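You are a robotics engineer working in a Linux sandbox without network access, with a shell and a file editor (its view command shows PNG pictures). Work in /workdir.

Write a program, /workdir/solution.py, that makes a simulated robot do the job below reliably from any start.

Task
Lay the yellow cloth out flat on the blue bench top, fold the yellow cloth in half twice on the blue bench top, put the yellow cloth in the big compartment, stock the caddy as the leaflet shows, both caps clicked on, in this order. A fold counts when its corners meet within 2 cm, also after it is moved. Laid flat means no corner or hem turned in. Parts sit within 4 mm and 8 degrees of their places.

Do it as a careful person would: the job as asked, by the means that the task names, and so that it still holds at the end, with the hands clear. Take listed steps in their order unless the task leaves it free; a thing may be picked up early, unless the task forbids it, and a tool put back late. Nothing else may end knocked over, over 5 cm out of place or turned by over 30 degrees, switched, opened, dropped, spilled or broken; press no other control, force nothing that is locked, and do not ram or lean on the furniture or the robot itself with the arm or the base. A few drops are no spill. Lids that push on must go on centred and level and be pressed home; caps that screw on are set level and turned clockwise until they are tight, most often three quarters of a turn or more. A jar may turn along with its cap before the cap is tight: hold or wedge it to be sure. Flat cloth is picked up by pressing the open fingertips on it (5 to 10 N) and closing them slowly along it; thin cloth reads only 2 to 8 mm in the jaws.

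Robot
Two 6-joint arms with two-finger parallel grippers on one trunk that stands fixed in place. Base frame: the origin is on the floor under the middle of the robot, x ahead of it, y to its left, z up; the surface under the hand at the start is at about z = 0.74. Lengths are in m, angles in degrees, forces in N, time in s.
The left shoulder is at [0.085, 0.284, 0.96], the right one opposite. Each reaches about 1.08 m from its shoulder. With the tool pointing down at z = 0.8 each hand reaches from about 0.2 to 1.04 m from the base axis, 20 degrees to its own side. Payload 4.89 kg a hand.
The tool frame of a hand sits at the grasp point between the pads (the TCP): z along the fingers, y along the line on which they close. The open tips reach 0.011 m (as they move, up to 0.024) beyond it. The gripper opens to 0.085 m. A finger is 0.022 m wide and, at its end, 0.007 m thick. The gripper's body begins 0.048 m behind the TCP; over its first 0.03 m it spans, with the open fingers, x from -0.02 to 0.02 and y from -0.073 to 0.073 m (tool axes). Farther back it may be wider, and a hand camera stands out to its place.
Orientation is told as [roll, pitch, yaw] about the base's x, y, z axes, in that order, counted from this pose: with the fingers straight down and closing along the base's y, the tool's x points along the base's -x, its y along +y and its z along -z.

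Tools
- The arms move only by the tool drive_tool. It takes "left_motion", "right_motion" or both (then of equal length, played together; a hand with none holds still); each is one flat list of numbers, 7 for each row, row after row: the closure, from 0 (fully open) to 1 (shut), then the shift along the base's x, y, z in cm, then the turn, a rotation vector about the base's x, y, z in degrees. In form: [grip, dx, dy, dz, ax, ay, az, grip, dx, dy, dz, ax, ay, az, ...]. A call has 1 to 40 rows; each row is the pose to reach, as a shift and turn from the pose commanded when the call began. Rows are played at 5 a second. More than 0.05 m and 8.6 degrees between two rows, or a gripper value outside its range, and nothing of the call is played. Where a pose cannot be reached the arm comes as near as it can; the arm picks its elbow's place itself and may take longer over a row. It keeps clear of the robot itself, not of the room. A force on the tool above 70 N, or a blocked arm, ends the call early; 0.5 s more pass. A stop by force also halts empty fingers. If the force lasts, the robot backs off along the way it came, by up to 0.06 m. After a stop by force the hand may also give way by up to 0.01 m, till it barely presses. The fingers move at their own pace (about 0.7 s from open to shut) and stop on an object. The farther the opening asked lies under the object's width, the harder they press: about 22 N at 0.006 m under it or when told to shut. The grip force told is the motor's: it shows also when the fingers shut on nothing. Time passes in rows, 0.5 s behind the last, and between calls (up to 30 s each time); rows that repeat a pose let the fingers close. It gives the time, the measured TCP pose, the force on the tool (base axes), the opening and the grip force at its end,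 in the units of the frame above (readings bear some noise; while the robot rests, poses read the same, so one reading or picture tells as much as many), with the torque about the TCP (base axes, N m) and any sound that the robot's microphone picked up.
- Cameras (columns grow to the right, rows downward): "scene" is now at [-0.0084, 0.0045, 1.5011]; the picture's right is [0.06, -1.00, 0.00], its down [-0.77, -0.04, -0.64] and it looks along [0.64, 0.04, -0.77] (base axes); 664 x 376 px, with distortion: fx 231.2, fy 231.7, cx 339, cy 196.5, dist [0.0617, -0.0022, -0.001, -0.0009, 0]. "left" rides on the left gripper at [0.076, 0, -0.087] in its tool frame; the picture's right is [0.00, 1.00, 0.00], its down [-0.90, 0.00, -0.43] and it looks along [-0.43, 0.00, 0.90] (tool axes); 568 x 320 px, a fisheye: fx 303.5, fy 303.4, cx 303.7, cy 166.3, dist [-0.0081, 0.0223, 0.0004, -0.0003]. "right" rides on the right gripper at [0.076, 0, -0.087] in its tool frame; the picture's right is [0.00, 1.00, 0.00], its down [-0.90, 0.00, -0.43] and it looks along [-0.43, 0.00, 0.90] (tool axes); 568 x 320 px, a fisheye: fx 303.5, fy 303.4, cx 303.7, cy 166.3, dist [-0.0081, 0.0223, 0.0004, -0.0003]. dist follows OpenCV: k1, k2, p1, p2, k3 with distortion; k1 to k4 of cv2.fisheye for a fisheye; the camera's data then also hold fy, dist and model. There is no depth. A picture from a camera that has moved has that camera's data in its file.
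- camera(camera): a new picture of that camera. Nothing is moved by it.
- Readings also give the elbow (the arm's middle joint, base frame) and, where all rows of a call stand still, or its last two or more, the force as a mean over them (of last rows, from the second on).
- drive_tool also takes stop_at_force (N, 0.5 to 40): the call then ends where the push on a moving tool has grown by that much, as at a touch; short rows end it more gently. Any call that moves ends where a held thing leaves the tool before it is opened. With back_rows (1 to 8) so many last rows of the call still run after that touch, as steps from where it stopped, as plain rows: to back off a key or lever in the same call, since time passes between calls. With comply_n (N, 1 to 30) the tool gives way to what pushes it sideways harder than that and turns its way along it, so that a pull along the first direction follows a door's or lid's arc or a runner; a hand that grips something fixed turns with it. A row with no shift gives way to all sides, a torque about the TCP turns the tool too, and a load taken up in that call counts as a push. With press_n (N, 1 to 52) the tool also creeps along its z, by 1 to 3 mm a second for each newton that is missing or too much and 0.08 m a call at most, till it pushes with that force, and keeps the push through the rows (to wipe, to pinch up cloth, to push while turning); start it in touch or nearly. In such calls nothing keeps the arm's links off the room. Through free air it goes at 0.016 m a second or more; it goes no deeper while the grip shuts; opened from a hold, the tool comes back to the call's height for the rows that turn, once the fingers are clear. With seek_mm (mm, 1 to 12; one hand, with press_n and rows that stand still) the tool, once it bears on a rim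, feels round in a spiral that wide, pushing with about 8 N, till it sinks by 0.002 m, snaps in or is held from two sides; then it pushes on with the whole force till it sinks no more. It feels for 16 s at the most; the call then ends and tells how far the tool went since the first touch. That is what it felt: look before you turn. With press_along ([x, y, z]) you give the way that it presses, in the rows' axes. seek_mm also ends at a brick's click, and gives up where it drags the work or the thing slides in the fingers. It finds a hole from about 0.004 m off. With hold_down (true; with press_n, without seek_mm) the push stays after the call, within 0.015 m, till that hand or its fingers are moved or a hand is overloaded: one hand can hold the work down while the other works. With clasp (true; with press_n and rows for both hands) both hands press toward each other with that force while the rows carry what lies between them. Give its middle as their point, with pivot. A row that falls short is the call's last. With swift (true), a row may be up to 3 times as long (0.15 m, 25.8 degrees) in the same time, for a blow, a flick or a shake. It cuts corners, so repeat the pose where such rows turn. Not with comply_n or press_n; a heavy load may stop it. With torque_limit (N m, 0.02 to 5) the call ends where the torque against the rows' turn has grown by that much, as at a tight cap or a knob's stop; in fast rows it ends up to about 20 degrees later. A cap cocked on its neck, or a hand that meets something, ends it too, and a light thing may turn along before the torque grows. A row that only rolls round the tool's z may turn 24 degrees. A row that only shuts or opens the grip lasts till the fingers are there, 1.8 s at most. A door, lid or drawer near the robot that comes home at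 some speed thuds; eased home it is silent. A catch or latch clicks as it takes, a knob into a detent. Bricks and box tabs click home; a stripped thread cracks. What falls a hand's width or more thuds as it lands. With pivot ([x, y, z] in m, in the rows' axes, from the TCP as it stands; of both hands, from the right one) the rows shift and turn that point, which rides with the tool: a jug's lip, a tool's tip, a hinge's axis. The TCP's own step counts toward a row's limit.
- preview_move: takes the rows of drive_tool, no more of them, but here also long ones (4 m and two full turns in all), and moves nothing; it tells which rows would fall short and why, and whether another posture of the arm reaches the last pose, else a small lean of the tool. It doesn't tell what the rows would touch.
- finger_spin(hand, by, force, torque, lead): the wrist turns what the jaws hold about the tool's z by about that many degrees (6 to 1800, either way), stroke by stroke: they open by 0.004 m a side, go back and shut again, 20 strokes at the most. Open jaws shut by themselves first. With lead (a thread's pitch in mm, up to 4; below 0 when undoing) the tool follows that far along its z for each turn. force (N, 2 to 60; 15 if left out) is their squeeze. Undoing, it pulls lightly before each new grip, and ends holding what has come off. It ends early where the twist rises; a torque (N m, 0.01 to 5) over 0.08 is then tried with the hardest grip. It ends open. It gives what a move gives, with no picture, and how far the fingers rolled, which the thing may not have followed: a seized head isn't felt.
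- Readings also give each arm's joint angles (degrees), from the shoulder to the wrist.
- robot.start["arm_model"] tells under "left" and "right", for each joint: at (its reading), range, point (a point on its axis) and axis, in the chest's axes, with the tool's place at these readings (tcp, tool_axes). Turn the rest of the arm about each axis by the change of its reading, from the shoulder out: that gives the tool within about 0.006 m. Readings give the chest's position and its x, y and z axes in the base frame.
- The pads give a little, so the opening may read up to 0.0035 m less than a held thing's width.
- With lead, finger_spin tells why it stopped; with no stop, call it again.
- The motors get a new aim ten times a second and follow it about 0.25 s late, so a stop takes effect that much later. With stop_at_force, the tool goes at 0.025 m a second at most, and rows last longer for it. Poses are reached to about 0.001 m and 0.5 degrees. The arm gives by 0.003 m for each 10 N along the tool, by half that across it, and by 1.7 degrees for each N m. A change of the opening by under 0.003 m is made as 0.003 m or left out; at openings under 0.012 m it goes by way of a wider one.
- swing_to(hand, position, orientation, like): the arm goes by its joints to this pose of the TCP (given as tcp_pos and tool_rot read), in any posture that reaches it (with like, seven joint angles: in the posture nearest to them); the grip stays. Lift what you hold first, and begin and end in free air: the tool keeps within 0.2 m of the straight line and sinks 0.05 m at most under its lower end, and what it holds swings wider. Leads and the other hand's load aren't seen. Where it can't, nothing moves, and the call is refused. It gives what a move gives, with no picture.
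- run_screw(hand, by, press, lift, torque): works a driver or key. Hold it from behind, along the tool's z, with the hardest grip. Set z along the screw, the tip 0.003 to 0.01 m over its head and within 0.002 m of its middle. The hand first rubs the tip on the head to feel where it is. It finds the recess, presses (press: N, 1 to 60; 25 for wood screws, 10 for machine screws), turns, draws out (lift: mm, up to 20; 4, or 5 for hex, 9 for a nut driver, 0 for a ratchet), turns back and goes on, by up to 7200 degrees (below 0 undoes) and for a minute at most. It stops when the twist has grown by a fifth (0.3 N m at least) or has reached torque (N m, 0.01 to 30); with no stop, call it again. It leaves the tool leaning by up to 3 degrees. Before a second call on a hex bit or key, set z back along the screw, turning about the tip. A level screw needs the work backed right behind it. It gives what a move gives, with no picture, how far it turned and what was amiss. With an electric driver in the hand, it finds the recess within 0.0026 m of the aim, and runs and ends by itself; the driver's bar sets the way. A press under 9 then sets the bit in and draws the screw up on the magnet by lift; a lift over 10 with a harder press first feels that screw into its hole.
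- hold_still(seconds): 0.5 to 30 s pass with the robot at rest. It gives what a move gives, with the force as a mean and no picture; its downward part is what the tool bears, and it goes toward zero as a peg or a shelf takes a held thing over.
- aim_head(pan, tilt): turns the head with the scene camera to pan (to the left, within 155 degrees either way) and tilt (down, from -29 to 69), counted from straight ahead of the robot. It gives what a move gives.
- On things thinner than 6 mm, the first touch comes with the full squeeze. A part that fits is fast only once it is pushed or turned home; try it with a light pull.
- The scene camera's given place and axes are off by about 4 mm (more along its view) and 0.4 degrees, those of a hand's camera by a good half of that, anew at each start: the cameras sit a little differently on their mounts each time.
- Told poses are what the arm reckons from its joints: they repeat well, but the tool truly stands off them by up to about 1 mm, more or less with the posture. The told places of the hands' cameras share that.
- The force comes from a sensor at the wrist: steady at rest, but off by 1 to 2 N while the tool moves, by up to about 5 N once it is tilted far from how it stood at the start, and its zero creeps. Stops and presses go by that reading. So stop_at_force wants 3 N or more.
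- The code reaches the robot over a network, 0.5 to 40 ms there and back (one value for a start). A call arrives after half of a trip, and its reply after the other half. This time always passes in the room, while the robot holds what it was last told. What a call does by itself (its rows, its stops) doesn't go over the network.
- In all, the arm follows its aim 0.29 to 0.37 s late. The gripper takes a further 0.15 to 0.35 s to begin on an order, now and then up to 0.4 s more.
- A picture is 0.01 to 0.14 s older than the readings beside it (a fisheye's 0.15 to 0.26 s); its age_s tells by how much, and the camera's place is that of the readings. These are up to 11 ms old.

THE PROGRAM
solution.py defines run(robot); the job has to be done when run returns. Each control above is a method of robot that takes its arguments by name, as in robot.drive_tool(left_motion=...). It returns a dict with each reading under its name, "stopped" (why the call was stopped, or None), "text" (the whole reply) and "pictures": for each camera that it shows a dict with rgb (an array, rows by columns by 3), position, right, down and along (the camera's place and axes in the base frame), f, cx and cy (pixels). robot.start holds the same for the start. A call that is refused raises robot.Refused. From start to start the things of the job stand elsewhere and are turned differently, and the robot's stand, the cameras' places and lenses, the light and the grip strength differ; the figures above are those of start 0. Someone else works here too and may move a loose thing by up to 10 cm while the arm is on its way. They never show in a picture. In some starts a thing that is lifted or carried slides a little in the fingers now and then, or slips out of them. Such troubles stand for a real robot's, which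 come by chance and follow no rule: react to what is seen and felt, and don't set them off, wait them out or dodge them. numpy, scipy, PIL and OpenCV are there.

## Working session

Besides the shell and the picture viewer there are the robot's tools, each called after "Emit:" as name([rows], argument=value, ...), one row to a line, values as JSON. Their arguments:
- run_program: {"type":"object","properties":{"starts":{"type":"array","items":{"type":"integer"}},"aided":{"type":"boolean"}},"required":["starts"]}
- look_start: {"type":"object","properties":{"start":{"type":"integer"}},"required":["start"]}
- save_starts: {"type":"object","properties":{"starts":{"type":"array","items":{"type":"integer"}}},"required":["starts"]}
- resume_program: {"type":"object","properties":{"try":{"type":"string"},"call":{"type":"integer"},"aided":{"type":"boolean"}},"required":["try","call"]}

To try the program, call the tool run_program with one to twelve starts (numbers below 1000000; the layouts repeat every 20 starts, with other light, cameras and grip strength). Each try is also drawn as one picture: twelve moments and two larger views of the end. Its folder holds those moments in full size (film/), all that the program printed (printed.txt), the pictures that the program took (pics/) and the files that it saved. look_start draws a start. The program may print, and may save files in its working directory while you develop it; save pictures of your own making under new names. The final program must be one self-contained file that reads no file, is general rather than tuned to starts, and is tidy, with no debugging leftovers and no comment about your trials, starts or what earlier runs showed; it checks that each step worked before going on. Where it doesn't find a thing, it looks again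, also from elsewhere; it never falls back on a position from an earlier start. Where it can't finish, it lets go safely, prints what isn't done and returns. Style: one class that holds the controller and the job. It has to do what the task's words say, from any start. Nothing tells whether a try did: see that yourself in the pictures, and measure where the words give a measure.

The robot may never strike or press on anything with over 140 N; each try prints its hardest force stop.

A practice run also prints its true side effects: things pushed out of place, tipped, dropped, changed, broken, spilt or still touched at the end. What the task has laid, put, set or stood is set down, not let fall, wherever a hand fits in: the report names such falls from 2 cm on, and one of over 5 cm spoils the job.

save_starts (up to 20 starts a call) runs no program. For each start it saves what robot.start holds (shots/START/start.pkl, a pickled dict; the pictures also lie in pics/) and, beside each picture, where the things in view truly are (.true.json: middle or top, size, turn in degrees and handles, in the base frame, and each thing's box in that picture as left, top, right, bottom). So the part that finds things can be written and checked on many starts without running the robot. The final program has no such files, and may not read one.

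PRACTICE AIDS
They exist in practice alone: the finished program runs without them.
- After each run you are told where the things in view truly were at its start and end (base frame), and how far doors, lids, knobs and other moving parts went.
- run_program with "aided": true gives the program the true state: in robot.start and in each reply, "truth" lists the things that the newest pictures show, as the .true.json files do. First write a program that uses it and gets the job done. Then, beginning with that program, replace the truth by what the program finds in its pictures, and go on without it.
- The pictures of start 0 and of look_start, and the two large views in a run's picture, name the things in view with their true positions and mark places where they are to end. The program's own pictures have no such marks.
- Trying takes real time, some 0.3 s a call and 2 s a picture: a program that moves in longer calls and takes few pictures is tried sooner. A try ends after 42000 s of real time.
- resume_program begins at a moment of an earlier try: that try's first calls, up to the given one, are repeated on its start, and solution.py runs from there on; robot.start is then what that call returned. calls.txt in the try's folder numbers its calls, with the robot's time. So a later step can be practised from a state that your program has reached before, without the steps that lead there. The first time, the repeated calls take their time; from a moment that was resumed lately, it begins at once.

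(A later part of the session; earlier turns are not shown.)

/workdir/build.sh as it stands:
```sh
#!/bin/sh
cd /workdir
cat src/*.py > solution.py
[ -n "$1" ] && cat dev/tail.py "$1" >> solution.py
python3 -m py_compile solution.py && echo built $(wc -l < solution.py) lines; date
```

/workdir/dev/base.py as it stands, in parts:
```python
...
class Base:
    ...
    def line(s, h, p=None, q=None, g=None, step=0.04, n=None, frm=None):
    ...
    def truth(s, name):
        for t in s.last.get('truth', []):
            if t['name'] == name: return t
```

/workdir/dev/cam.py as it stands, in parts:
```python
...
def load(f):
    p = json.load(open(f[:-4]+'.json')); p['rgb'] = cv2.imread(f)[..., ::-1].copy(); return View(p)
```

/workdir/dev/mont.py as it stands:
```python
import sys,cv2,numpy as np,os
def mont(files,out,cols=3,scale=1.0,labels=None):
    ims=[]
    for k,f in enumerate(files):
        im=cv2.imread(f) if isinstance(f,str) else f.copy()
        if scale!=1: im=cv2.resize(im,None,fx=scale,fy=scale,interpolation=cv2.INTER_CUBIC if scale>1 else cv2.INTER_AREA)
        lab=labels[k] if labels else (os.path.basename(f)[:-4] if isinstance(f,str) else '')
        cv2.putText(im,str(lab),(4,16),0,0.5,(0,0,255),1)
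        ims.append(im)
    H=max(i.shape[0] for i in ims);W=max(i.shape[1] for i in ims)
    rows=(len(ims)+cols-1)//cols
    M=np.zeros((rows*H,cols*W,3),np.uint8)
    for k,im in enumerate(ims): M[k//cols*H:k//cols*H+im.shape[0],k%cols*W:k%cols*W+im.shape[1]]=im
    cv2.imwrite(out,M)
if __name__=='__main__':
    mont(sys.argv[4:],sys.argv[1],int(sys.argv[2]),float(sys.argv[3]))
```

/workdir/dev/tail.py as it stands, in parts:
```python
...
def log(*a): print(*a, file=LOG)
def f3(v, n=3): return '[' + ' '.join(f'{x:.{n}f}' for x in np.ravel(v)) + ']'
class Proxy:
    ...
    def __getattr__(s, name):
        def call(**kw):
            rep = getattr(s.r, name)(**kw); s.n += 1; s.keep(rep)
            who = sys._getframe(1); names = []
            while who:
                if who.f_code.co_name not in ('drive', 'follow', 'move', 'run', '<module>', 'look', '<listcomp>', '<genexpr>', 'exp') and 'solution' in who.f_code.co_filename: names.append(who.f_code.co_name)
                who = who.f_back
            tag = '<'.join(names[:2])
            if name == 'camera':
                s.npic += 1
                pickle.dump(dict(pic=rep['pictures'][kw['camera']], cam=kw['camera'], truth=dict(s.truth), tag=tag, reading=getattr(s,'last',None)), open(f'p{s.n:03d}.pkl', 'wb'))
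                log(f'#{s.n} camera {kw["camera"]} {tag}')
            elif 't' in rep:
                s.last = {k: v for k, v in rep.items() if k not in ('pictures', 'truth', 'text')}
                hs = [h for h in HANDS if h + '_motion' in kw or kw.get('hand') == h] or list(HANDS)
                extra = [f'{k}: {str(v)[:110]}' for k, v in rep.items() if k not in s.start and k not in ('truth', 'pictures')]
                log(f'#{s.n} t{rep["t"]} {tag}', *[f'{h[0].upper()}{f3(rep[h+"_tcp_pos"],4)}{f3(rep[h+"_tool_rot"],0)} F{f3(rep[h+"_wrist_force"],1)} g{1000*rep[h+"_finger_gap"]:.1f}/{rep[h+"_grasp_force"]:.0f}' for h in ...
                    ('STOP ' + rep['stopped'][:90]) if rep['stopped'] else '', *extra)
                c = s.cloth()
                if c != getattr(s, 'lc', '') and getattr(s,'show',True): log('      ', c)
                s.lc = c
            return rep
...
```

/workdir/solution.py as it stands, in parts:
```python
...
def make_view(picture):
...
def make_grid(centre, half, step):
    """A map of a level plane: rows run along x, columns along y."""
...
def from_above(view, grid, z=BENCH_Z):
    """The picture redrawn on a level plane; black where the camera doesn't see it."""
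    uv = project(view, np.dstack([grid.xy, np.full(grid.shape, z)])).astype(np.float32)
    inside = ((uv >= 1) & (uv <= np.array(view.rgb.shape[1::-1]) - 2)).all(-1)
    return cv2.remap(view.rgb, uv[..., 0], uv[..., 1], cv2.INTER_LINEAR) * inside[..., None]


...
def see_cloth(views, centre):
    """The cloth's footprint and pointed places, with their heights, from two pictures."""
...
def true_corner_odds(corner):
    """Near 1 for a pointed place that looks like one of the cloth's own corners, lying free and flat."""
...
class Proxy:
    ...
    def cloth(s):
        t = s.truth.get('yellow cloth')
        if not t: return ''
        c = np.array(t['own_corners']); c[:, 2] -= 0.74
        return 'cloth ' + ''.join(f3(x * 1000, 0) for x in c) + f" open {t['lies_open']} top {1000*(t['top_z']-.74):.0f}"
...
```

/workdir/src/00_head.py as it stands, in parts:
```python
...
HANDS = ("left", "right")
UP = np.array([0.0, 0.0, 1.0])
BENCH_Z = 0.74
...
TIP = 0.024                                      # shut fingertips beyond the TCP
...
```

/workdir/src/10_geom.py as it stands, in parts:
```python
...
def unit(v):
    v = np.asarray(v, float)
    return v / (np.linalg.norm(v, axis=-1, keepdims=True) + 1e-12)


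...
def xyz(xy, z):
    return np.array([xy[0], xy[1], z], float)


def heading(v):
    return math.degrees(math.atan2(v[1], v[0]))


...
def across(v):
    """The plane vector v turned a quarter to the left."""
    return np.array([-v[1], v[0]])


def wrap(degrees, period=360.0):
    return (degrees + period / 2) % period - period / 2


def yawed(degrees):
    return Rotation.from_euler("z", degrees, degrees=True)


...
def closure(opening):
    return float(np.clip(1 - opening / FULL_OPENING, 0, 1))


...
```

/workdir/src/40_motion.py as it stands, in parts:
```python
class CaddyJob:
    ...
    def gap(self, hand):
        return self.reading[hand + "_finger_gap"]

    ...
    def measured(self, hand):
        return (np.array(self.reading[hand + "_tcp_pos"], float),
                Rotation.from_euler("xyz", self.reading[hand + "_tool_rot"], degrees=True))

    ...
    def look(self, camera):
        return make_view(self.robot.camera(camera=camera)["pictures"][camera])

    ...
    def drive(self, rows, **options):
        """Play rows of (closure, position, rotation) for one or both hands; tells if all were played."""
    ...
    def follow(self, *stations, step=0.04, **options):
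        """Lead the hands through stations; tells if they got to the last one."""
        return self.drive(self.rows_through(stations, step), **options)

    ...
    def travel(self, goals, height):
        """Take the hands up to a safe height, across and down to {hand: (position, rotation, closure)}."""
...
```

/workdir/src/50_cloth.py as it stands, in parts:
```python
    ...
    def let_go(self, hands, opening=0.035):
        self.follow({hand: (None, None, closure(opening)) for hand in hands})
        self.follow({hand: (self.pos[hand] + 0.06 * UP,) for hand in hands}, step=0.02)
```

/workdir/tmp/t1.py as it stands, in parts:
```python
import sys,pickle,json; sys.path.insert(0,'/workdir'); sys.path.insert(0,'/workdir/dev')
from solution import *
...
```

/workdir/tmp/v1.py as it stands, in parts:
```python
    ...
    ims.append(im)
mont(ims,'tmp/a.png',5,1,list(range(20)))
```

Emit:
run_program(starts=[0,1,2,7,9,13,14,15,18], aided=true)

```text
start 0: the program ran to its end; ended at 73 s after 37 calls; force stops 0; side effects: none; picture: runs/006_start0/film.png
truly, at the start (base frame, m): yellow cloth middle [0.639, -0.17, 0.762], its own corners [[0.54, -0.207, 0.741], [0.647, -0.199, 0.741], [0.723, -0.066, 0.741], [0.604, -0.197, 0.79]], 19% lying open; blue bench top top [0.78, 0.32, 0.74], turned -90.0 degrees; big compartment top [0.646, 0.291, 0.748], turned -91.0 degrees; cleaning caddy middle [0.645, 0.232, 0.756], turned -91.0 degrees; spray bottle middle [0.468, 0.353, 0.794], turned -90.0 degrees; dust puffer middle [0.468, 0.292, 0.8], turned -90.0 degrees; gel pot middle [0.468, 0.104, 0.766], turned -90.0 degrees; key brush middle [0.41, 0.153, 0.781], turned -115.0 degrees; swab tube middle [0.481, 0.238, 0.783], turned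 47.0 degrees; spray cap middle [0.447, 0.406, 0.756], turned -69.0 degrees; swab tube cap middle [0.468, 0.157, 0.752], turned -90.0 degrees; caddy leaflet middle [0.9, 0.328, 0.873], turned -95.0 degrees; stock tray middle [0.468, 0.25, 0.746], turned -90.0 degrees
truly, at the end (base frame, m): yellow cloth middle [0.631, -0.154, 0.754], its own corners [[0.484, -0.181, 0.743], [0.644, -0.182, 0.741], [0.723, -0.054, 0.752], [0.598, -0.191, 0.769]], 24% lying open; blue bench top top [0.78, 0.32, 0.74], turned -90.0 degrees; big compartment top [0.646, 0.291, 0.748], turned -91.0 degrees; cleaning caddy middle [0.645, 0.232, 0.756], turned -91.0 degrees; spray bottle middle [0.468, 0.353, 0.794], turned -90.0 degrees; dust puffer middle [0.468, 0.292, 0.8], turned -90.0 degrees; gel pot middle [0.468, 0.104, 0.766], turned -90.0 degrees; key brush middle [0.41, 0.153, 0.781], turned -115.0 degrees; swab tube middle [0.481, 0.238, 0.783], turned 47.0 degrees; spray cap middle [0.447, 0.406, 0.756], turned -69.0 degrees; swab tube cap middle [0.468, 0.157, 0.752], turned -90.0 degrees; stock tray middle [0.468, 0.25, 0.746], turned -90.0 degrees

start 1: the program ran to its end; ended at 6 s after 4 calls; force stops 0; side effects: none; picture: runs/006_start1/film.png
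truly, at the start (base frame, m): yellow cloth middle [0.573, -0.243, 0.757], its own corners [[0.462, -0.228, 0.746], [0.578, -0.243, 0.741], [0.663, -0.16, 0.741], [0.511, -0.279, 0.757]], 21% lying open; blue bench top top [0.68, 0.17, 0.74], turned -90.0 degrees; big compartment top [0.558, 0.165, 0.748], turned -93.0 degrees; cleaning caddy middle [0.555, 0.106, 0.756], turned -93.0 degrees; spray bottle middle [0.383, 0.207, 0.794], turned -90.0 degrees; dust puffer middle [0.383, 0.146, 0.8], turned -90.0 degrees; gel pot middle [0.384, -0.042, 0.766], turned -90.0 degrees; key brush middle [0.397, 0.297, 0.781], turned -106.0 degrees; swab tube middle [0.31, 0.146, 0.779], turned -87.0 degrees; spray cap middle [0.31, 0.221, 0.752], turned -40.0 degrees; swab tube cap middle [0.396, 0.033, 0.752], turned 115.0 degrees; caddy leaflet middle [0.837, 0.198, 0.873], turned -73.0 degrees; stock tray middle [0.384, 0.103, 0.746], turned -90.0 degrees
truly, at the end (base frame, m): yellow cloth middle [0.573, -0.243, 0.757], its own corners [[0.462, -0.228, 0.746], [0.578, -0.243, 0.741], [0.663, -0.16, 0.741], [0.511, -0.279, 0.757]], 21% lying open; blue bench top top [0.68, 0.17, 0.74], turned -90.0 degrees; big compartment top [0.558, 0.165, 0.748], turned -93.0 degrees; cleaning caddy middle [0.555, 0.106, 0.756], turned -93.0 degrees; spray bottle middle [0.383, 0.207, 0.794], turned -90.0 degrees; dust puffer middle [0.383, 0.146, 0.8], turned -90.0 degrees; gel pot middle [0.384, -0.042, 0.766], turned -90.0 degrees; key brush middle [0.397, 0.297, 0.781], turned -106.0 degrees; swab tube middle [0.31, 0.146, 0.779], turned -87.0 degrees; spray cap middle [0.31, 0.221, 0.752], turned -40.0 degrees; swab tube cap middle [0.396, 0.033, 0.752], turned 115.0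 degrees; stock tray middle [0.384, 0.103, 0.746], turned -90.0 degrees
Traceback (most recent call last):
  File "solution.py", line 540, in run
    try: exp(job, p)
         ~~~^^^^^^^^
  File "solution.py", line 562, in exp
    _, a, b = best
    ^^^^^^^
TypeError: cannot unpack non-iterable NoneType object

start 2: the program ran to its end; ended at 65 s after 37 calls; force stops 0; side effects: none; picture: runs/006_start2/film.png
truly, at the start (base frame, m): yellow cloth middle [0.731, -0.175, 0.762], its own corners [[0.637, -0.234, 0.741], [0.739, -0.191, 0.741], [0.779, -0.057, 0.742], [0.727, -0.229, 0.741]], 20% lying open; blue bench top top [0.83, 0.27, 0.74], turned -90.0 degrees; big compartment top [0.703, 0.259, 0.748], turned -90.0 degrees; cleaning caddy middle [0.703, 0.2, 0.756], turned -90.0 degrees; spray bottle middle [0.518, 0.303, 0.794], turned -90.0 degrees; dust puffer middle [0.518, 0.242, 0.8], turned -90.0 degrees; gel pot middle [0.518, 0.054, 0.766], turned -90.0 degrees; key brush middle [0.569, 0.424, 0.752], turned 151.0 degrees; swab tube middle [0.459, 0.2, 0.779], turned -178.0 degrees; spray cap middle [0.494, 0.394, 0.752], turned -82.0 degrees; swab tube cap middle [0.496, 0.16, 0.752], turned -179.0 degrees; stock tray middle [0.518, 0.2, 0.746], turned -90.0 degrees; caddy leaflet middle [0.926, 0.273, 0.873], turned -90.0 degrees
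truly, at the end (base frame, m): yellow cloth middle [0.713, -0.179, 0.755], its own corners [[0.644, -0.246, 0.741], [0.722, -0.197, 0.741], [0.766, -0.034, 0.763], [0.728, -0.271, 0.741]], 31% lying open; blue bench top top [0.83, 0.27, 0.74], turned -90.0 degrees; big compartment top [0.703, 0.259, 0.748], turned -90.0 degrees; cleaning caddy middle [0.703, 0.2, 0.756], turned -90.0 degrees; spray bottle middle [0.518, 0.303, 0.794], turned -90.0 degrees; dust puffer middle [0.518, 0.242, 0.8], turned -90.0 degrees; gel pot middle [0.518, 0.054, 0.766], turned -90.0 degrees; key brush middle [0.569, 0.424, 0.752], turned 151.0 degrees; swab tube middle [0.459, 0.2, 0.779], turned -178.0 degrees; spray cap middle [0.494, 0.394, 0.752], turned -82.0 degrees; swab tube cap middle [0.496, 0.16, 0.752], turned -179.0 degrees; stock tray middle [0.518, 0.2, 0.746], turned -90.0 degrees

start 7: the program ran to its end; ended at 5 s after 4 calls; force stops 0; side effects: none; picture: runs/006_start7/film.png
truly, at the start (base frame, m): yellow cloth middle [0.619, -0.31, 0.76], its own corners [[0.517, -0.328, 0.741], [0.61, -0.303, 0.741], [0.72, -0.212, 0.741], [0.568, -0.352, 0.767]], 19% lying open; blue bench top top [0.78, 0.17, 0.74], turned -90.0 degrees; big compartment top [0.639, 0.164, 0.748], turned -86.0 degrees; cleaning caddy middle [0.644, 0.105, 0.756], turned -86.0 degrees; spray bottle middle [0.404, 0.121, 0.79], turned -128.0 degrees; dust puffer middle [0.468, 0.142, 0.8], turned -90.0 degrees; gel pot middle [0.468, -0.046, 0.766], turned -90.0 degrees; key brush middle [0.474, 0.072, 0.785], turned 29.0 degrees; swab tube middle [0.455, 0.195, 0.783], turned -55.0 degrees; spray cap middle [0.425, 0.293, 0.752], turned 72.0 degrees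; swab tube cap middle [0.468, 0.007, 0.752], turned -90.0 degrees; stock tray middle [0.468, 0.1, 0.746], turned -90.0 degrees; caddy leaflet middle [0.906, 0.078, 0.873], turned -85.0 degrees
truly, at the end (base frame, m): yellow cloth middle [0.619, -0.31, 0.76], its own corners [[0.517, -0.328, 0.741], [0.61, -0.303, 0.741], [0.72, -0.212, 0.741], [0.568, -0.352, 0.767]], 19% lying open; blue bench top top [0.78, 0.17, 0.74], turned -90.0 degrees; big compartment top [0.639, 0.164, 0.748], turned -86.0 degrees; cleaning caddy middle [0.644, 0.105, 0.756], turned -86.0 degrees; spray bottle middle [0.404, 0.121, 0.79], turned -128.0 degrees; dust puffer middle [0.468, 0.142, 0.8], turned -90.0 degrees; gel pot middle [0.468, -0.046, 0.766], turned -90.0 degrees; key brush middle [0.474, 0.072, 0.785], turned 29.0 degrees; swab tube middle [0.455, 0.195, 0.783], turned -55.0 degrees; spray cap middle [0.425, 0.293, 0.752], turned 72.0 degrees; swab tube cap middle [0.468, 0.007, 0.752], turned -90.0 degrees; stock tray middle [0.468, 0.1, 0.746], turned -90.0 degrees
Traceback (most recent call last):
  File "solution.py", line 540, in run
    try: exp(job, p)
         ~~~^^^^^^^^
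  File "solution.py", line 562, in exp
    _, a, b = best
    ^^^^^^^
TypeError: cannot unpack non-iterable NoneType object

start 9: the program ran to its end; ended at 73 s after 37 calls; force stops 0; side effects: none; picture: runs/006_start9/film.png
truly, at the start (base frame, m): yellow cloth middle [0.649, -0.271, 0.76], its own corners [[0.552, -0.319, 0.741], [0.653, -0.288, 0.741], [0.723, -0.155, 0.742], [0.653, -0.343, 0.741]], 26% lying open; blue bench top top [0.78, 0.17, 0.74], turned -90.0 degrees; big compartment top [0.657, 0.171, 0.748], turned -86.0 degrees; cleaning caddy middle [0.661, 0.112, 0.756], turned -86.0 degrees; spray bottle middle [0.468, 0.203, 0.794], turned -90.0 degrees; dust puffer middle [0.468, 0.142, 0.8], turned -90.0 degrees; gel pot middle [0.484, 0.011, 0.766], turned 110.0 degrees; key brush middle [0.484, -0.053, 0.785], turned -100.0 degrees; swab tube middle [0.402, 0.056, 0.779], turned -36.0 degrees; spray cap middle [0.468, 0.25, 0.756], turned -90.0 degrees; swab tube cap middle [0.41, 0.173, 0.748], turned 110.0 degrees; stock tray middle [0.468, 0.1, 0.746], turned -90.0 degrees; caddy leaflet middle [0.928, 0.123, 0.873], turned -93.0 degrees
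truly, at the end (base frame, m): yellow cloth middle [0.636, -0.259, 0.755], its own corners [[0.532, -0.316, 0.741], [0.65, -0.282, 0.741], [0.715, -0.128, 0.747], [0.655, -0.342, 0.741]], 31% lying open; blue bench top top [0.78, 0.17, 0.74], turned -90.0 degrees; big compartment top [0.657, 0.171, 0.748], turned -86.0 degrees; cleaning caddy middle [0.661, 0.112, 0.756], turned -86.0 degrees; spray bottle middle [0.468, 0.203, 0.794], turned -90.0 degrees; dust puffer middle [0.468, 0.142, 0.8], turned -90.0 degrees; gel pot middle [0.484, 0.011, 0.766], turned 110.0 degrees; key brush middle [0.484, -0.053, 0.785], turned -100.0 degrees; swab tube middle [0.402, 0.056, 0.779], turned -36.0 degrees; spray cap middle [0.468, 0.25, 0.756], turned -90.0 degrees; swab tube cap middle [0.41, 0.173, 0.748], turned 110.0 degrees; stock tray middle [0.468, 0.1, 0.746], turned -90.0 degrees

start 13: the program ran to its end; ended at 6 s after 4 calls; force stops 0; side effects: none; picture: runs/006_start13/film.png
truly, at the start (base frame, m): yellow cloth middle [0.664, -0.112, 0.761], its own corners [[0.556, -0.128, 0.741], [0.665, -0.117, 0.741], [0.717, -0.023, 0.758], [0.618, -0.138, 0.777]], 21% lying open; blue bench top top [0.78, 0.32, 0.74], turned -90.0 degrees; big compartment top [0.649, 0.317, 0.748], turned -93.0 degrees; cleaning caddy middle [0.646, 0.258, 0.756], turned -93.0 degrees; spray bottle middle [0.471, 0.367, 0.794], turned -89.0 degrees; dust puffer middle [0.472, 0.306, 0.8], turned -89.0 degrees; gel pot middle [0.474, 0.118, 0.766], turned -89.0 degrees; key brush middle [0.472, 0.254, 0.785], turned -89.0 degrees; swab tube middle [0.473, 0.212, 0.783], turned -89.0 degrees; spray cap middle [0.41, 0.409, 0.752], turned -27.0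 degrees; swab tube cap middle [0.524, 0.057, 0.748], turned -37.0 degrees; caddy leaflet middle [0.895, 0.347, 0.873], turned -85.0 degrees; stock tray middle [0.472, 0.264, 0.746], turned -89.0 degrees
truly, at the end (base frame, m): yellow cloth middle [0.664, -0.112, 0.761], its own corners [[0.556, -0.128, 0.741], [0.665, -0.117, 0.741], [0.717, -0.023, 0.758], [0.618, -0.138, 0.777]], 21% lying open; blue bench top top [0.78, 0.32, 0.74], turned -90.0 degrees; big compartment top [0.649, 0.317, 0.748], turned -93.0 degrees; cleaning caddy middle [0.646, 0.258, 0.756], turned -93.0 degrees; spray bottle middle [0.471, 0.367, 0.794], turned -89.0 degrees; dust puffer middle [0.472, 0.306, 0.8], turned -89.0 degrees; gel pot middle [0.474, 0.118, 0.766], turned -89.0 degrees; key brush middle [0.472, 0.254, 0.785], turned -89.0 degrees; swab tube middle [0.473, 0.212, 0.783], turned -89.0 degrees; spray cap middle [0.41, 0.409, 0.752], turned -27.0 degrees; swab tube cap middle [0.524, 0.057, 0.748], turned -37.0 degrees; stock tray middle [0.472, 0.264, 0.746], turned -89.0 degrees
Traceback (most recent call last):
  File "solution.py", line 540, in run
    try: exp(job, p)
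         ~~~^^^^^^^^
  File "solution.py", line 562, in exp
    _, a, b = best
    ^^^^^^^
TypeError: cannot unpack non-iterable NoneType object

start 14: the program ran to its end; ended at 65 s after 32 calls; force stops 0; side effects: none; picture: runs/006_start14/film.png
truly, at the start (base frame, m): yellow cloth middle [0.586, -0.215, 0.761], its own corners [[0.488, -0.257, 0.741], [0.593, -0.23, 0.741], [0.632, -0.128, 0.753], [0.58, -0.267, 0.741]], 18% lying open; blue bench top top [0.78, 0.17, 0.74], turned -90.0 degrees; big compartment top [0.641, 0.144, 0.748], turned -91.0 degrees; cleaning caddy middle [0.64, 0.085, 0.756], turned -91.0 degrees; spray bottle middle [0.468, 0.203, 0.794], turned -90.0 degrees; dust puffer middle [0.478, 0.145, 0.8], turned 6.0 degrees; gel pot middle [0.468, -0.046, 0.766], turned -90.0 degrees; key brush middle [0.472, 0.26, 0.785], turned 0.0 degrees; swab tube middle [0.492, 0.048, 0.783], turned 176.0 degrees; spray cap middle [0.413, 0.286, 0.752], turned 180.0 degrees; swab tube cap middle [0.468, 0.007, 0.752], turned -90.0 degrees; stock tray middle [0.468, 0.1, 0.746], turned -90.0 degrees; caddy leaflet middle [0.92, 0.187, 0.873], turned -93.0 degrees
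truly, at the end (base frame, m): yellow cloth middle [0.587, -0.294, 0.741], its own corners [[0.448, -0.452, 0.741], [0.439, -0.158, 0.741], [0.718, -0.143, 0.754], [0.726, -0.42, 0.741]], 97% lying open; blue bench top top [0.78, 0.17, 0.74], turned -90.0 degrees; big compartment top [0.641, 0.144, 0.748], turned -91.0 degrees; cleaning caddy middle [0.64, 0.085, 0.756], turned -91.0 degrees; spray bottle middle [0.468, 0.203, 0.794], turned -90.0 degrees; dust puffer middle [0.478, 0.145, 0.8], turned 6.0 degrees; gel pot middle [0.468, -0.046, 0.766], turned -90.0 degrees; key brush middle [0.472, 0.26, 0.785], turned 0.0 degrees; swab tube middle [0.492, 0.048, 0.783], turned 176.0 degrees; spray cap middle [0.413, 0.286, 0.752], turned 180.0 degrees; swab tube cap middle [0.468, 0.007, 0.752], turned -90.0 degrees; stock tray middle [0.468, 0.1, 0.746], turned -90.0 degrees
Traceback (most recent call last):
  File "solution.py", line 540, in run
    try: exp(job, p)
         ~~~^^^^^^^^
  File "solution.py", line 562, in exp
    _, a, b = best
    ^^^^^^^
TypeError: cannot unpack non-iterable NoneType object

start 15: the program ran to its end; ended at 58 s after 32 calls; force stops 0; side effects: none; picture: runs/006_start15/film.png
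truly, at the start (base frame, m): yellow cloth middle [0.636, -0.206, 0.761], its own corners [[0.523, -0.263, 0.741], [0.638, -0.221, 0.741], [0.702, -0.101, 0.741], [0.661, -0.268, 0.742]], 25% lying open; blue bench top top [0.83, 0.22, 0.74], turned -90.0 degrees; big compartment top [0.698, 0.199, 0.748], turned -81.0 degrees; cleaning caddy middle [0.707, 0.141, 0.756], turned -81.0 degrees; spray bottle middle [0.518, 0.253, 0.794], turned -90.0 degrees; dust puffer middle [0.518, 0.192, 0.8], turned -90.0 degrees; gel pot middle [0.518, 0.004, 0.766], turned -90.0 degrees; key brush middle [0.518, 0.14, 0.785], turned -90.0 degrees; swab tube middle [0.518, 0.098, 0.783], turned -90.0 degrees; spray cap middle [0.46, 0.263, 0.752], turned 27.0 degrees; swab tube cap middle [0.518, 0.057, 0.752], turned -90.0 degrees; stock tray middle [0.518, 0.15, 0.746], turned -90.0 degrees; caddy leaflet middle [0.988, 0.175, 0.873], turned -96.0 degrees
truly, at the end (base frame, m): yellow cloth middle [0.588, -0.35, 0.753], its own corners [[0.553, -0.438, 0.741], [0.4, -0.311, 0.731], [0.602, -0.339, 0.741], [0.768, -0.366, 0.75]], 42% lying open; blue bench top top [0.83, 0.22, 0.74], turned -90.0 degrees; big compartment top [0.698, 0.199, 0.748], turned -81.0 degrees; cleaning caddy middle [0.707, 0.141, 0.756], turned -81.0 degrees; spray bottle middle [0.518, 0.253, 0.794], turned -90.0 degrees; dust puffer middle [0.518, 0.192, 0.8], turned -90.0 degrees; gel pot middle [0.518, 0.004, 0.766], turned -90.0 degrees; key brush middle [0.518, 0.14, 0.785], turned -90.0 degrees; swab tube middle [0.518, 0.098, 0.783], turned -90.0 degrees; spray cap middle [0.46, 0.263, 0.752], turned 27.0 degrees; swab tube cap middle [0.518, 0.057, 0.752], turned -90.0 degrees;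 stock tray middle [0.518, 0.15, 0.746], turned -90.0 degrees
Traceback (most recent call last):
  File "solution.py", line 540, in run
    try: exp(job, p)
         ~~~^^^^^^^^
  File "solution.py", line 562, in exp
    _, a, b = best
    ^^^^^^^
TypeError: cannot unpack non-iterable NoneType object

start 18: the program ran to its end; ended at 99 s after 49 calls; force stops 0; side effects: none; picture: runs/006_start18/film.png
truly, at the start (base frame, m): yellow cloth middle [0.663, -0.188, 0.762], its own corners [[0.561, -0.231, 0.741], [0.667, -0.206, 0.741], [0.741, -0.075, 0.752], [0.677, -0.262, 0.741]], 20% lying open; blue bench top top [0.78, 0.27, 0.74], turned -90.0 degrees; big compartment top [0.651, 0.275, 0.748], turned -90.0 degrees; cleaning caddy middle [0.65, 0.216, 0.756], turned -90.0 degrees; spray bottle middle [0.404, 0.316, 0.79], turned 135.0 degrees; dust puffer middle [0.467, 0.243, 0.8], turned -89.0 degrees; gel pot middle [0.471, 0.055, 0.766], turned -89.0 degrees; key brush middle [0.414, 0.119, 0.781], turned 113.0 degrees; swab tube middle [0.469, 0.149, 0.783], turned -89.0 degrees; spray cap middle [0.455, 0.313, 0.756], turned -72.0 degrees; swab tube cap middle [0.408, 0.191, 0.748], turned -141.0 degrees; caddy leaflet middle [0.922, 0.301, 0.873], turned -77.0 degrees; stock tray middle [0.468, 0.201, 0.746], turned -89.0 degrees
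truly, at the end (base frame, m): yellow cloth middle [0.575, -0.175, 0.741], its own corners [[0.429, -0.025, 0.741], [0.718, -0.039, 0.741], [0.717, -0.322, 0.75], [0.427, -0.315, 0.742]], 99% lying open; blue bench top top [0.78, 0.27, 0.74], turned -90.0 degrees; big compartment top [0.651, 0.275, 0.748], turned -90.0 degrees; cleaning caddy middle [0.65, 0.216, 0.756], turned -90.0 degrees; spray bottle middle [0.404, 0.316, 0.79], turned 135.0 degrees; dust puffer middle [0.467, 0.243, 0.8], turned -89.0 degrees; gel pot middle [0.471, 0.055, 0.766], turned -89.0 degrees; key brush middle [0.414, 0.119, 0.781], turned 113.0 degrees; swab tube middle [0.469, 0.149, 0.783], turned -89.0 degrees; spray cap middle [0.455, 0.313, 0.756], turned -72.0 degrees; swab tube cap middle [0.408, 0.191, 0.748], turned -141.0 degrees; stock tray middle [0.468, 0.201, 0.746], turned -89.0 degrees
```

```bash
cd /workdir; for d in runs/006*; do echo $d; grep -h 'SEEN\|^cloth\|pinched\|taut \|Error\|wall\|reach' $d/log.txt | grep -v '^#.*pull_taut' | cut -c1-150 | sed 's/centre.*//; s/^cloth.*open/open/' | tr '\n' ';'; echo; done
```

```text
runs/006_start0
SEEN area 0.20 ;open 0.19 top 73;pinched False 0.02;SEEN area 0.22 ;open 0.22 top 71;pinched False 0.02;SEEN area 0.23 ;open 0.24 top 66;pinched False 0.02;SEEN area 0.24 ;open 0.24 top 63;wall 295;
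runs/006_start1
SEEN area 0.22 ;open 0.21 top 53;TypeError: cannot unpack non-iterable NoneType object;wall 12;
runs/006_start13
SEEN area 0.22 ;open 0.21 top 59;TypeError: cannot unpack non-iterable NoneType object;wall 13;
runs/006_start14
SEEN area 0.19 ;open 0.18 top 73;pinched False 0.032;SEEN area 0.22 ;open 0.21 top 59;pinched True 0.032;taut 0.24964025962395736;SEEN area 0.99 ;open 0.97 top 14;TypeError: cannot unpack non-iterable NoneType object;wall 267;
runs/006_start15
SEEN area 0.25 ;open 0.25 top 61;pinched False 0.02;SEEN area 0.29 ;open 0.27 top 56;pinched True 0.02;taut 0.2688003348212441;SEEN area 0.42 ;open 0.42 top 49;TypeError: cannot unpack non-iterable NoneType object;wall 202;
runs/006_start18
SEEN area 0.20 ;open 0.2 top 80;pinched True 0.02;taut 0.2085315191197586;SEEN area 0.84 ;open 0.83 top 31;pinched False 0.02;SEEN area 0.88 ;open 0.87 top 32;pinched True 0.02;taut 0.2717544396405767;SEEN area 1.00 ;open 0.99 top 10;wall 371;
runs/006_start2
SEEN area 0.21 ;open 0.2 top 67;pinched False 0.032;SEEN area 0.27 ;open 0.26 top 49;pinched False 0.032;SEEN area 0.32 ;open 0.31 top 49;pinched False 0.032;SEEN area 0.33 ;open 0.31 top 50;wall 231;
runs/006_start7
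SEEN area 0.19 ;open 0.19 top 81;TypeError: cannot unpack non-iterable NoneType object;wall 14;
runs/006_start9
SEEN area 0.28 ;open 0.26 top 52;pinched False 0.02;SEEN area 0.30 ;open 0.28 top 51;pinched False 0.02;SEEN area 0.32 ;open 0.3 top 51;pinched False 0.02;SEEN area 0.33 ;open 0.31 top 54;wall 248;
```

```bash
cd /workdir
for s in 9 2; do sed -n '5,26p' runs/006_start$s/log.txt | cut -c1-230; done; grep -A2 'pinch' runs/006_start18/log.txt | grep '^#' | cut -c1-200 | tail -11
```

```text
#4 camera right survey_cloth
SEEN area 0.28 centre [0.678 -0.260]
   corner [723 -152] h 3 ang 88 ch 1 blunt 1.5 len [72 84] odds 0.99
   corner [547 -314] h -2 ang 143 ch 2 blunt 0.2 len [24 21] odds 0.00
   corner [654 -340] h -1 ang 102 ch 7 blunt 1.5 len [81 42] odds 0.70
   corner [557 -254] h 50 ang 94 ch 6 blunt 3.0 len [66 45] odds 0.04
cloth [552 -319 1][653 -288 1][723 -155 2][653 -343 1] open 0.26 top 52
work [0.576 -0.278]
pick [0.723 -0.152] [0.654 -0.340]
#5 t10.2 travel<pinch L[0.7234 -0.1598 0.8194][0 -0 8] F[0.3 0.2 0.6] g25.2/0 R[0.6577 -0.3341 0.8203][-0 0 -31] F[-0.3 0.0 1.4] g24.8/0  left joints allow a turn about the tool's z of: [210.0, -130.0] right joints allow a turn ab
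#6 t11.3 pinch L[0.7236 -0.1598 0.7761][0 -0 8] F[-0.1 0.2 0.9] g25.2/0 R[0.6570 -0.3340 0.7763][-0 0 -31] F[-0.4 -0.7 0.3] g24.8/0  left joints allow a turn about the tool's z of: [210.0, -130.0] right joints allow a turn about t
#7 t12.4 pinch L[0.7236 -0.1599 0.7671][0 -0 8] F[-0.3 0.1 0.6] g25.2/0 R[0.6574 -0.3339 0.7673][-0 0 -31] F[-0.5 -0.2 0.9] g24.8/0  left joints allow a turn about the tool's z of: [210.0, -130.0] right joints allow a turn about t
       cloth [552 -319 1][653 -288 1][723 -155 1][653 -343 1] open 0.27 top 52
#8 t15.7 pinch L[0.7242 -0.1606 0.7652][-0 -0 8] F[-1.1 -1.0 7.8] g0.0/25 R[0.6580 -0.3337 0.7654][0 -0 -31] F[-2.0 -0.2 6.9] g2.2/31  left_mean force: [-0.76, -1.0, 6.38] right_mean force: [-0.78, 0.41, 6.07] left joints allow a 
       cloth [552 -319 1][652 -286 1][723 -159 0][659 -335 1] open 0.27 top 52
#9 t17.0 pinch L[0.7233 -0.1595 0.7915][0 -0 8] F[-0.6 0.0 0.0] g0.0/25 R[0.6573 -0.3341 0.7921][0 -0 -31] F[-0.4 0.5 -0.3] g2.2/32  left joints allow a turn about the tool's z of: [210.0, -130.0] right joints allow a turn about t
       cloth [552 -319 1][652 -286 1][719 -149 8][658 -335 27] open 0.28 top 51
pinched False 0.02
#10 t18.6 let_go L[0.7233 -0.1596 0.7917][0 -0 8] F[-0.6 -0.3 0.0] g34.9/0 R[0.6573 -0.3339 0.7923][0 -0 -31] F[-0.8 0.7 -0.2] g34.9/0  left_mean force: [-0.53, 0.06, -0.02] right_mean force: [-0.58, 0.71, -0.32] left joints allow
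       cloth [552 -319 1][652 -286 1][719 -149 8][653 -347 1] open 0.28 top 51
#11 t20.1 let_go L[0.7234 -0.1596 0.8519][0 -0 8] F[-0.5 -0.1 0.1] g34.9/0 R[0.6572 -0.3340 0.8519][0 -0 -31] F[-0.6 0.3 0.5] g34.9/0  left joints allow a turn about the tool's z of: [210.0, -130.0] right joints allow a turn about
#12 t24.2 travel<survey_cloth L[0.4498 0.2494 1.0797][0 0 0] F[0.2 -0.2 0.4] g85.3/0 R[0.6018 -0.3342 1.0064][-0 26 -90] F[0.0 0.5 0.0] g85.3/0  left joints allow a turn about the tool's z of: [180.0, -170.0] right joints allow a 
#4 camera right survey_cloth
SEEN area 0.21 centre [0.734 -0.162]
   corner [724 -227] h 6 ang 110 ch 5 blunt 1.0 len [42 18] odds 0.35
   corner [775 -55] h 6 ang 87 ch 3 blunt 1.9 len [75 33] odds 0.93
   corner [636 -171] h 55 ang 103 ch 12 blunt 2.0 len [60 69] odds 0.04
cloth [637 -234 1][739 -191 1][779 -57 2][727 -229 1] open 0.2 top 67
work [0.628 -0.174]
pick [0.775 -0.055] [0.724 -0.227]
#5 t9.9 travel<pinch L[0.7802 -0.0675 0.8203][0 -0 23] F[-0.4 0.2 0.3] g36.8/0 R[0.7317 -0.2159 0.8197][0 0 -38] F[-0.1 0.3 0.4] g36.8/0  left joints allow a turn about the tool's z of: [220.0, -120.0] right joints allow a turn ab
#6 t10.9 pinch L[0.7800 -0.0672 0.7761][0 -0 23] F[0.1 0.2 0.3] g36.8/0 R[0.7316 -0.2161 0.7759][0 0 -38] F[0.4 0.2 0.7] g36.8/0  left joints allow a turn about the tool's z of: [220.0, -120.0] right joints allow a turn about the 
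       cloth [637 -234 1][739 -191 1][781 -57 2][736 -234 2] open 0.25 top 52
#7 t12.0 pinch L[0.7800 -0.0674 0.7674][0 -0 23] F[0.1 -0.2 0.3] g36.8/0 R[0.7318 -0.2160 0.7682][0 0 -38] F[0.3 0.3 2.3] g37.2/1  left joints allow a turn about the tool's z of: [220.0, -120.0] right joints allow a turn about the
       cloth [637 -234 1][737 -191 0][781 -57 1][736 -236 1] open 0.26 top 50
#8 t15.8 pinch L[0.7810 -0.0678 0.7652][-0 0 23] F[1.1 -1.4 6.5] g1.2/31 R[0.7322 -0.2158 0.7682][0 0 -38] F[1.5 2.1 8.1] g0.0/25  left_mean force: [0.4, -1.23, 5.99] right_mean force: [0.81, 1.12, 6.44] left joints allow a turn a
       cloth [642 -244 1][725 -205 0][784 -65 1][735 -248 1] open 0.27 top 50
#9 t17.0 pinch L[0.7807 -0.0671 0.7912][0 0 23] F[0.1 0.1 -0.4] g1.2/31 R[0.7317 -0.2158 0.7941][-0 0 -38] F[0.5 0.2 0.0] g0.0/25  left joints allow a turn about the tool's z of: [220.0, -120.0] right joints allow a turn about the
       cloth [642 -244 1][725 -205 1][784 -65 27][735 -248 1] open 0.26 top 50
pinched False 0.032
#10 t18.4 let_go L[0.7807 -0.0672 0.7912][0 0 23] F[0.1 0.2 -0.5] g35.2/0 R[0.7317 -0.2158 0.7942][-0 0 -38] F[-0.1 -0.1 -0.1] g34.8/0  left_mean force: [0.08, 0.17, -0.38] right_mean force: [0.23, 0.16, -0.17] left joints allow a
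       cloth [643 -245 1][725 -205 1][781 -53 5][735 -248 1] open 0.26 top 49
#11 t19.9 let_go L[0.7803 -0.0673 0.8506][0 0 23] F[0.3 0.1 -0.5] g35.2/0 R[0.7316 -0.2157 0.8548][-0 0 -38] F[0.1 0.0 -0.4] g34.8/0  left joints allow a turn about the tool's z of: [220.0, -120.0] right joints allow a turn about 
       cloth [643 -245 1][725 -205 1][780 -53 5][735 -248 1] open 0.26 top 49
#24 t46.2 pinch L[0.6694 -0.0169 0.7673][0 0 -55] F[0.0 0.2 0.3] g24.8/0 R[0.6355 -0.3002 0.7676][0 0 34] F[0.2 -0.2 0.8] g25.2/0  left joints allow a turn about the tool's z of: [140.0, -200.0] right
#25 t48.7 pinch L[0.6692 -0.0185 0.7659][0 0 -55] F[-1.1 -2.0 5.7] g0.0/30 R[0.6355 -0.2997 0.7653][0 -0 34] F[-0.9 -0.2 6.8] g0.0/33  left_mean force: [-1.19, -1.52, 6.0] right_mean force: [-0.89, 0.
#26 t49.9 pinch L[0.6691 -0.0165 0.7925][0 0 -55] F[0.0 0.1 0.2] g0.0/30 R[0.6357 -0.3003 0.7928][0 0 34] F[0.5 0.4 -0.6] g0.0/32  left joints allow a turn about the tool's z of: [140.0, -200.0] right
#27 t51.4 let_go L[0.6691 -0.0165 0.7926][0 0 -55] F[0.1 0.1 -0.2] g34.8/0 R[0.6358 -0.3003 0.7928][0 0 34] F[0.4 0.4 -0.9] g34.8/0  left_mean force: [0.03, 0.1, -0.06] right_mean force: [0.5, 0.35, -
#28 t52.9 let_go L[0.6689 -0.0166 0.8529][0 0 -55] F[-0.1 0.3 -0.4] g34.8/0 R[0.6355 -0.3003 0.8533][0 0 34] F[0.0 0.1 -0.2] g34.8/0  left joints allow a turn about the tool's z of: [140.0, -200.0] ri
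#33 t64.2 travel<pinch L[0.6768 -0.0171 0.8199][0 -0 -54] F[-0.3 0.6 -0.2] g24.8/0 R[0.6400 -0.2991 0.8196][-0 0 35] F[0.2 0.2 1.0] g25.2/0  left joints allow a turn about the tool's z of: [140.0, -20
#34 t65.3 pinch L[0.6763 -0.0175 0.7760][0 -0 -54] F[-0.1 0.3 0.7] g24.8/0 R[0.6401 -0.2994 0.7756][-0 0 34] F[-0.7 0.0 0.3] g25.2/0  left joints allow a turn about the tool's z of: [140.0, -200.0] ri
#35 t66.4 pinch L[0.6763 -0.0175 0.7673][0 -0 -54] F[-0.2 0.1 0.4] g24.8/0 R[0.6401 -0.2991 0.7665][-0 0 34] F[0.4 -0.5 1.1] g25.2/0  left joints allow a turn about the tool's z of: [140.0, -200.0] ri
#36 t74.1 pinch L[0.6760 -0.0198 0.7659][-0 -0 -54] F[-1.2 -6.7 5.3] g1.6/41 R[0.6405 -0.2975 0.7656][0 -0 35] F[-0.6 4.3 7.4] g1.2/41  left_mean force: [-1.36, -1.38, 6.73] right_mean force: [-0.84, 
#37 t75.3 pinch L[0.6759 -0.0191 0.7923][0 -0 -54] F[-0.9 -5.3 -0.2] g1.6/41 R[0.6396 -0.2976 0.7919][0 0 35] F[0.4 4.8 -0.5] g1.2/41  left joints allow a turn about the tool's z of: [140.0, -200.0] r
#38 t78.6  L[0.4087 -0.0400 1.0925][0 0 -46] F[0.1 -0.1 -0.3] g1.6/41 R[0.4081 -0.2524 1.0931][-0 0 42] F[-0.2 -0.4 0.0] g1.2/41  left joints allow a turn about the tool's z of: [160.0, -180.0] right 
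```

```bash
cd /workdir; cat > dev/showc.py <<'EOF'
import sys,pickle,glob; sys.path.insert(0,'/workdir'); sys.path.insert(0,'/workdir/dev')
from solution import *
from mont import mont
def pairs(run):
    P=[pickle.load(open(f,'rb'))|{'f':f} for f in sorted(glob.glob(run+'/p*.pkl'))]
    P=[p for p in P if p['tag'].startswith('survey_cloth')]
    return [(P[i],P[i+1]) for i in range(0,len(P)-1,2)]
def draw(a,b,half=0.19,size=380):
    t=b['truth'].get('yellow cloth'); views=[make_view(a['pic']),make_view(b['pic'])]
    if t: cen=np.array(t['centre'][:2])
    else: cen=(views[0].origin+views[1].origin)[:2]/2+[0,0.06]
    c=see_cloth(views,cen)
    g=make_grid(cen,half,2*half/size); im=np.ascontiguousarray(from_above(views[0],g).astype(np.uint8)[::-1,::-1,::-1])
    P=lambda q: tuple(int(round(x)) for x in (size-1-(np.array(q[:2])-g.corner)/g.step)[::-1])
    for q in c.edge[::3]: cv2.circle(im,P(q),0,(255,255,255),-1)
    if t:
        for q in t['own_corners']: cv2.circle(im,P(q),5,(0,0,255),1)
    for k in c.corners:
        cv2.line(im,P(k.at),P(k.at+0.02*k.inward),(0,100,0),1)
        cv2.putText(im,f'{true_corner_odds(k):.1f} h{k.height*1000:.0f} a{k.angle:.0f} b{k.blunt*1000:.1f}',(min(P(k.at)[0],size-130),P(k.at)[1]-4),0,0.36,(0,0,0),1)
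    return im
if __name__=='__main__':
    ims=[];L=[]
    for r in sys.argv[1:]:
        r,*ix=r.split(':'); pp=pairs('runs/'+r)
        for k in (map(int,ix[0].split(',')) if ix else range(len(pp))):
            ims.append(draw(*pp[k])); L.append(f'{r}:{k}')
    mont(ims,'tmp/a.png',min(5,len(ims)),1,L)
EOF
python3 dev/showc.py 006_start{0,1,2,7,9,13}:0 006_start9:3 006_start14:1,2 006_start15:1,2 006_start18
```

```text
(no output)
```

View /workdir/tmp/a.png

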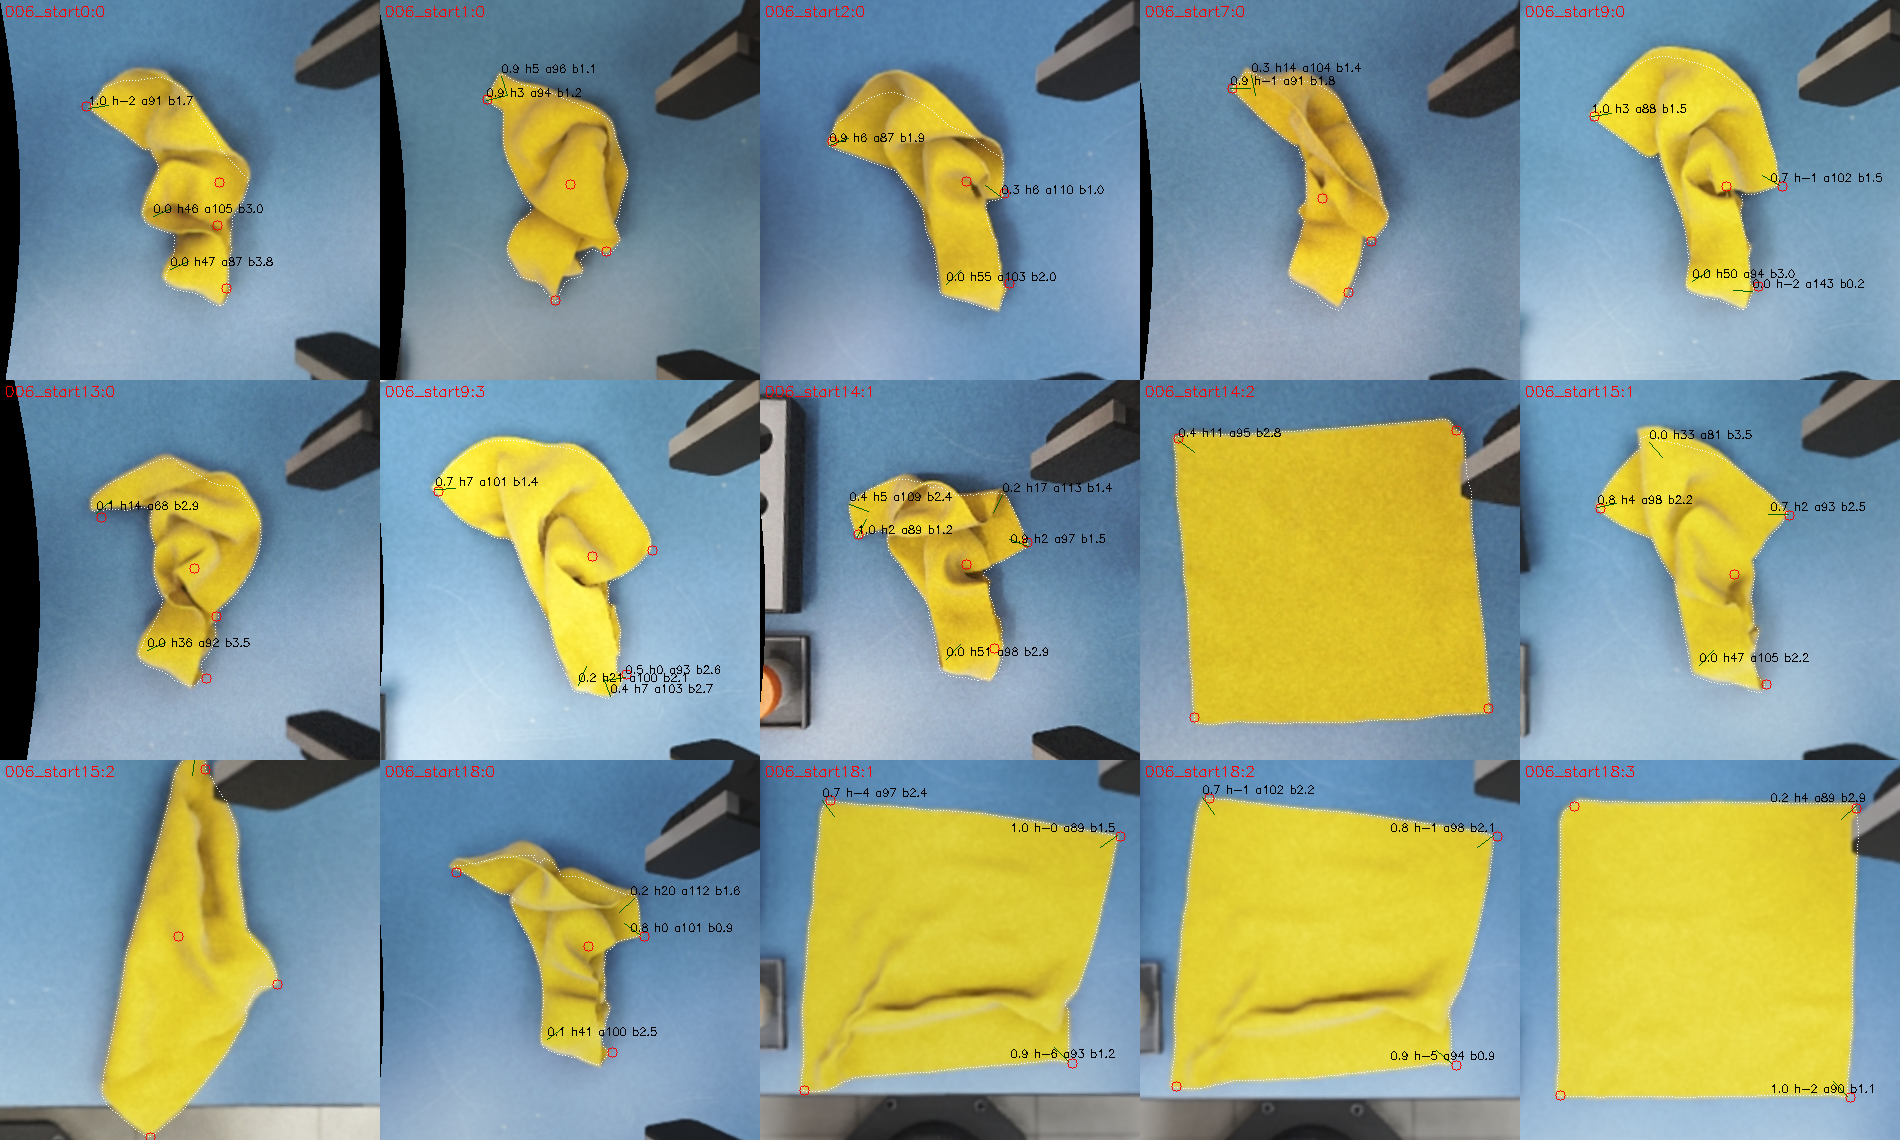

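```bash
cd /workdir; sed -i "s/if k not in s.start and k not in ('truth', 'pictures')\]/if k not in s.start and k not in ('truth', 'pictures') and 'joints allow' not in k and 'mean force' not in k]/" dev/tail.py
cat > dev/x2.py <<'EOF'
def corners(p): return np.array(p.truth['yellow cloth']['own_corners'])
def exp(j, p):
    j.look('right')
    V=[('P',20,5,'slow'),('P',20,5,'fast'),('P',25,5,'fast'),('P',16,5,'slow'),('P',20,-4,'fast'),('P',25,-4,'fast'),('P',30,5,'fast'),('B',28,5,'fast'),('B',28,-5,'fast'),('B',34,5,'fast')]
    for mode,bite,e,sp in V:
      for far in (0,1):
        j.look('scene'); C=corners(p)[:,:2]; cen=C.mean(0)
        o=np.argsort(C[:,0]); pair=o[2:] if far else o[:2]; pair=pair[np.argsort(-C[pair,1])]
        line=unit(C[pair[0]]-C[pair[1]]); inw=across(line); inw*=np.sign(inw@(cen-C[pair[0]]))
        opening=(bite+e)/1000; G={}
        for h,k,s in zip(HANDS,pair,(1,-1)):
            if mode=='P': at=C[k]-s*line*0.013+inw*(bite/1000-opening/2); d=inw
            else: d=unit(inw-s*line); at=C[k]+d*(bite/1000-opening/2)
            yaw=wrap(heading(d)-90,180)
            if mode=='P': yaw=wrap(heading(d)-90-(90 if h=='left' else -90),180)+(90 if h=='left' else -90)
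            G[h]=(at,yaw)
        j.travel({h:(xyz(at,BENCH_Z+TIP+0.012),yawed(y),closure(opening)) for h,(at,y) in G.items()},0.84)
        j.follow({h:(xyz(at,BENCH_Z+TIP+0.003),) for h,(at,y) in G.items()},step=0.005)
        seq=[opening,opening]+(list(np.arange(opening-0.004,0.0135,-0.004)) if sp=='slow' else [])+[0,0]
        t0=j.reading['t']
        j.drive({h:[(closure(o),j.pos[h],j.rot[h]) for o in seq] for h in HANDS},press_n=7); dt=j.reading['t']-t0
        low={h:j.pos[h].copy() for h in HANDS}
        j.follow({h:(j.pos[h]+0.04*UP,) for h in HANDS},step=0.015)
        res=[(round(j.gap(h)*1000,1),f3((corners(p)[k]-j.measured(h)[0])*1000,0)) for h,k in zip(HANDS,pair)]
        j.follow({h:(xyz(low[h][:2]-inw*0.006,BENCH_Z+TIP+0.004),) for h in HANDS},step=0.01)
        j.let_go(HANDS)
        D=corners(p)
        log('RES',mode,bite,e,sp,far,f'dt{dt:.1f}',res,'after z',f3((D[pair,2]-.74)*1000,0),p.truth['yellow cloth']['lies_open'],'sides',f3(np.linalg.norm(D-np.roll(D,1,0),axis=1)*1000,0))
EOF
./build.sh dev/x2.py
```

```text
built 570 lines
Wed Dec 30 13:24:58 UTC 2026
```

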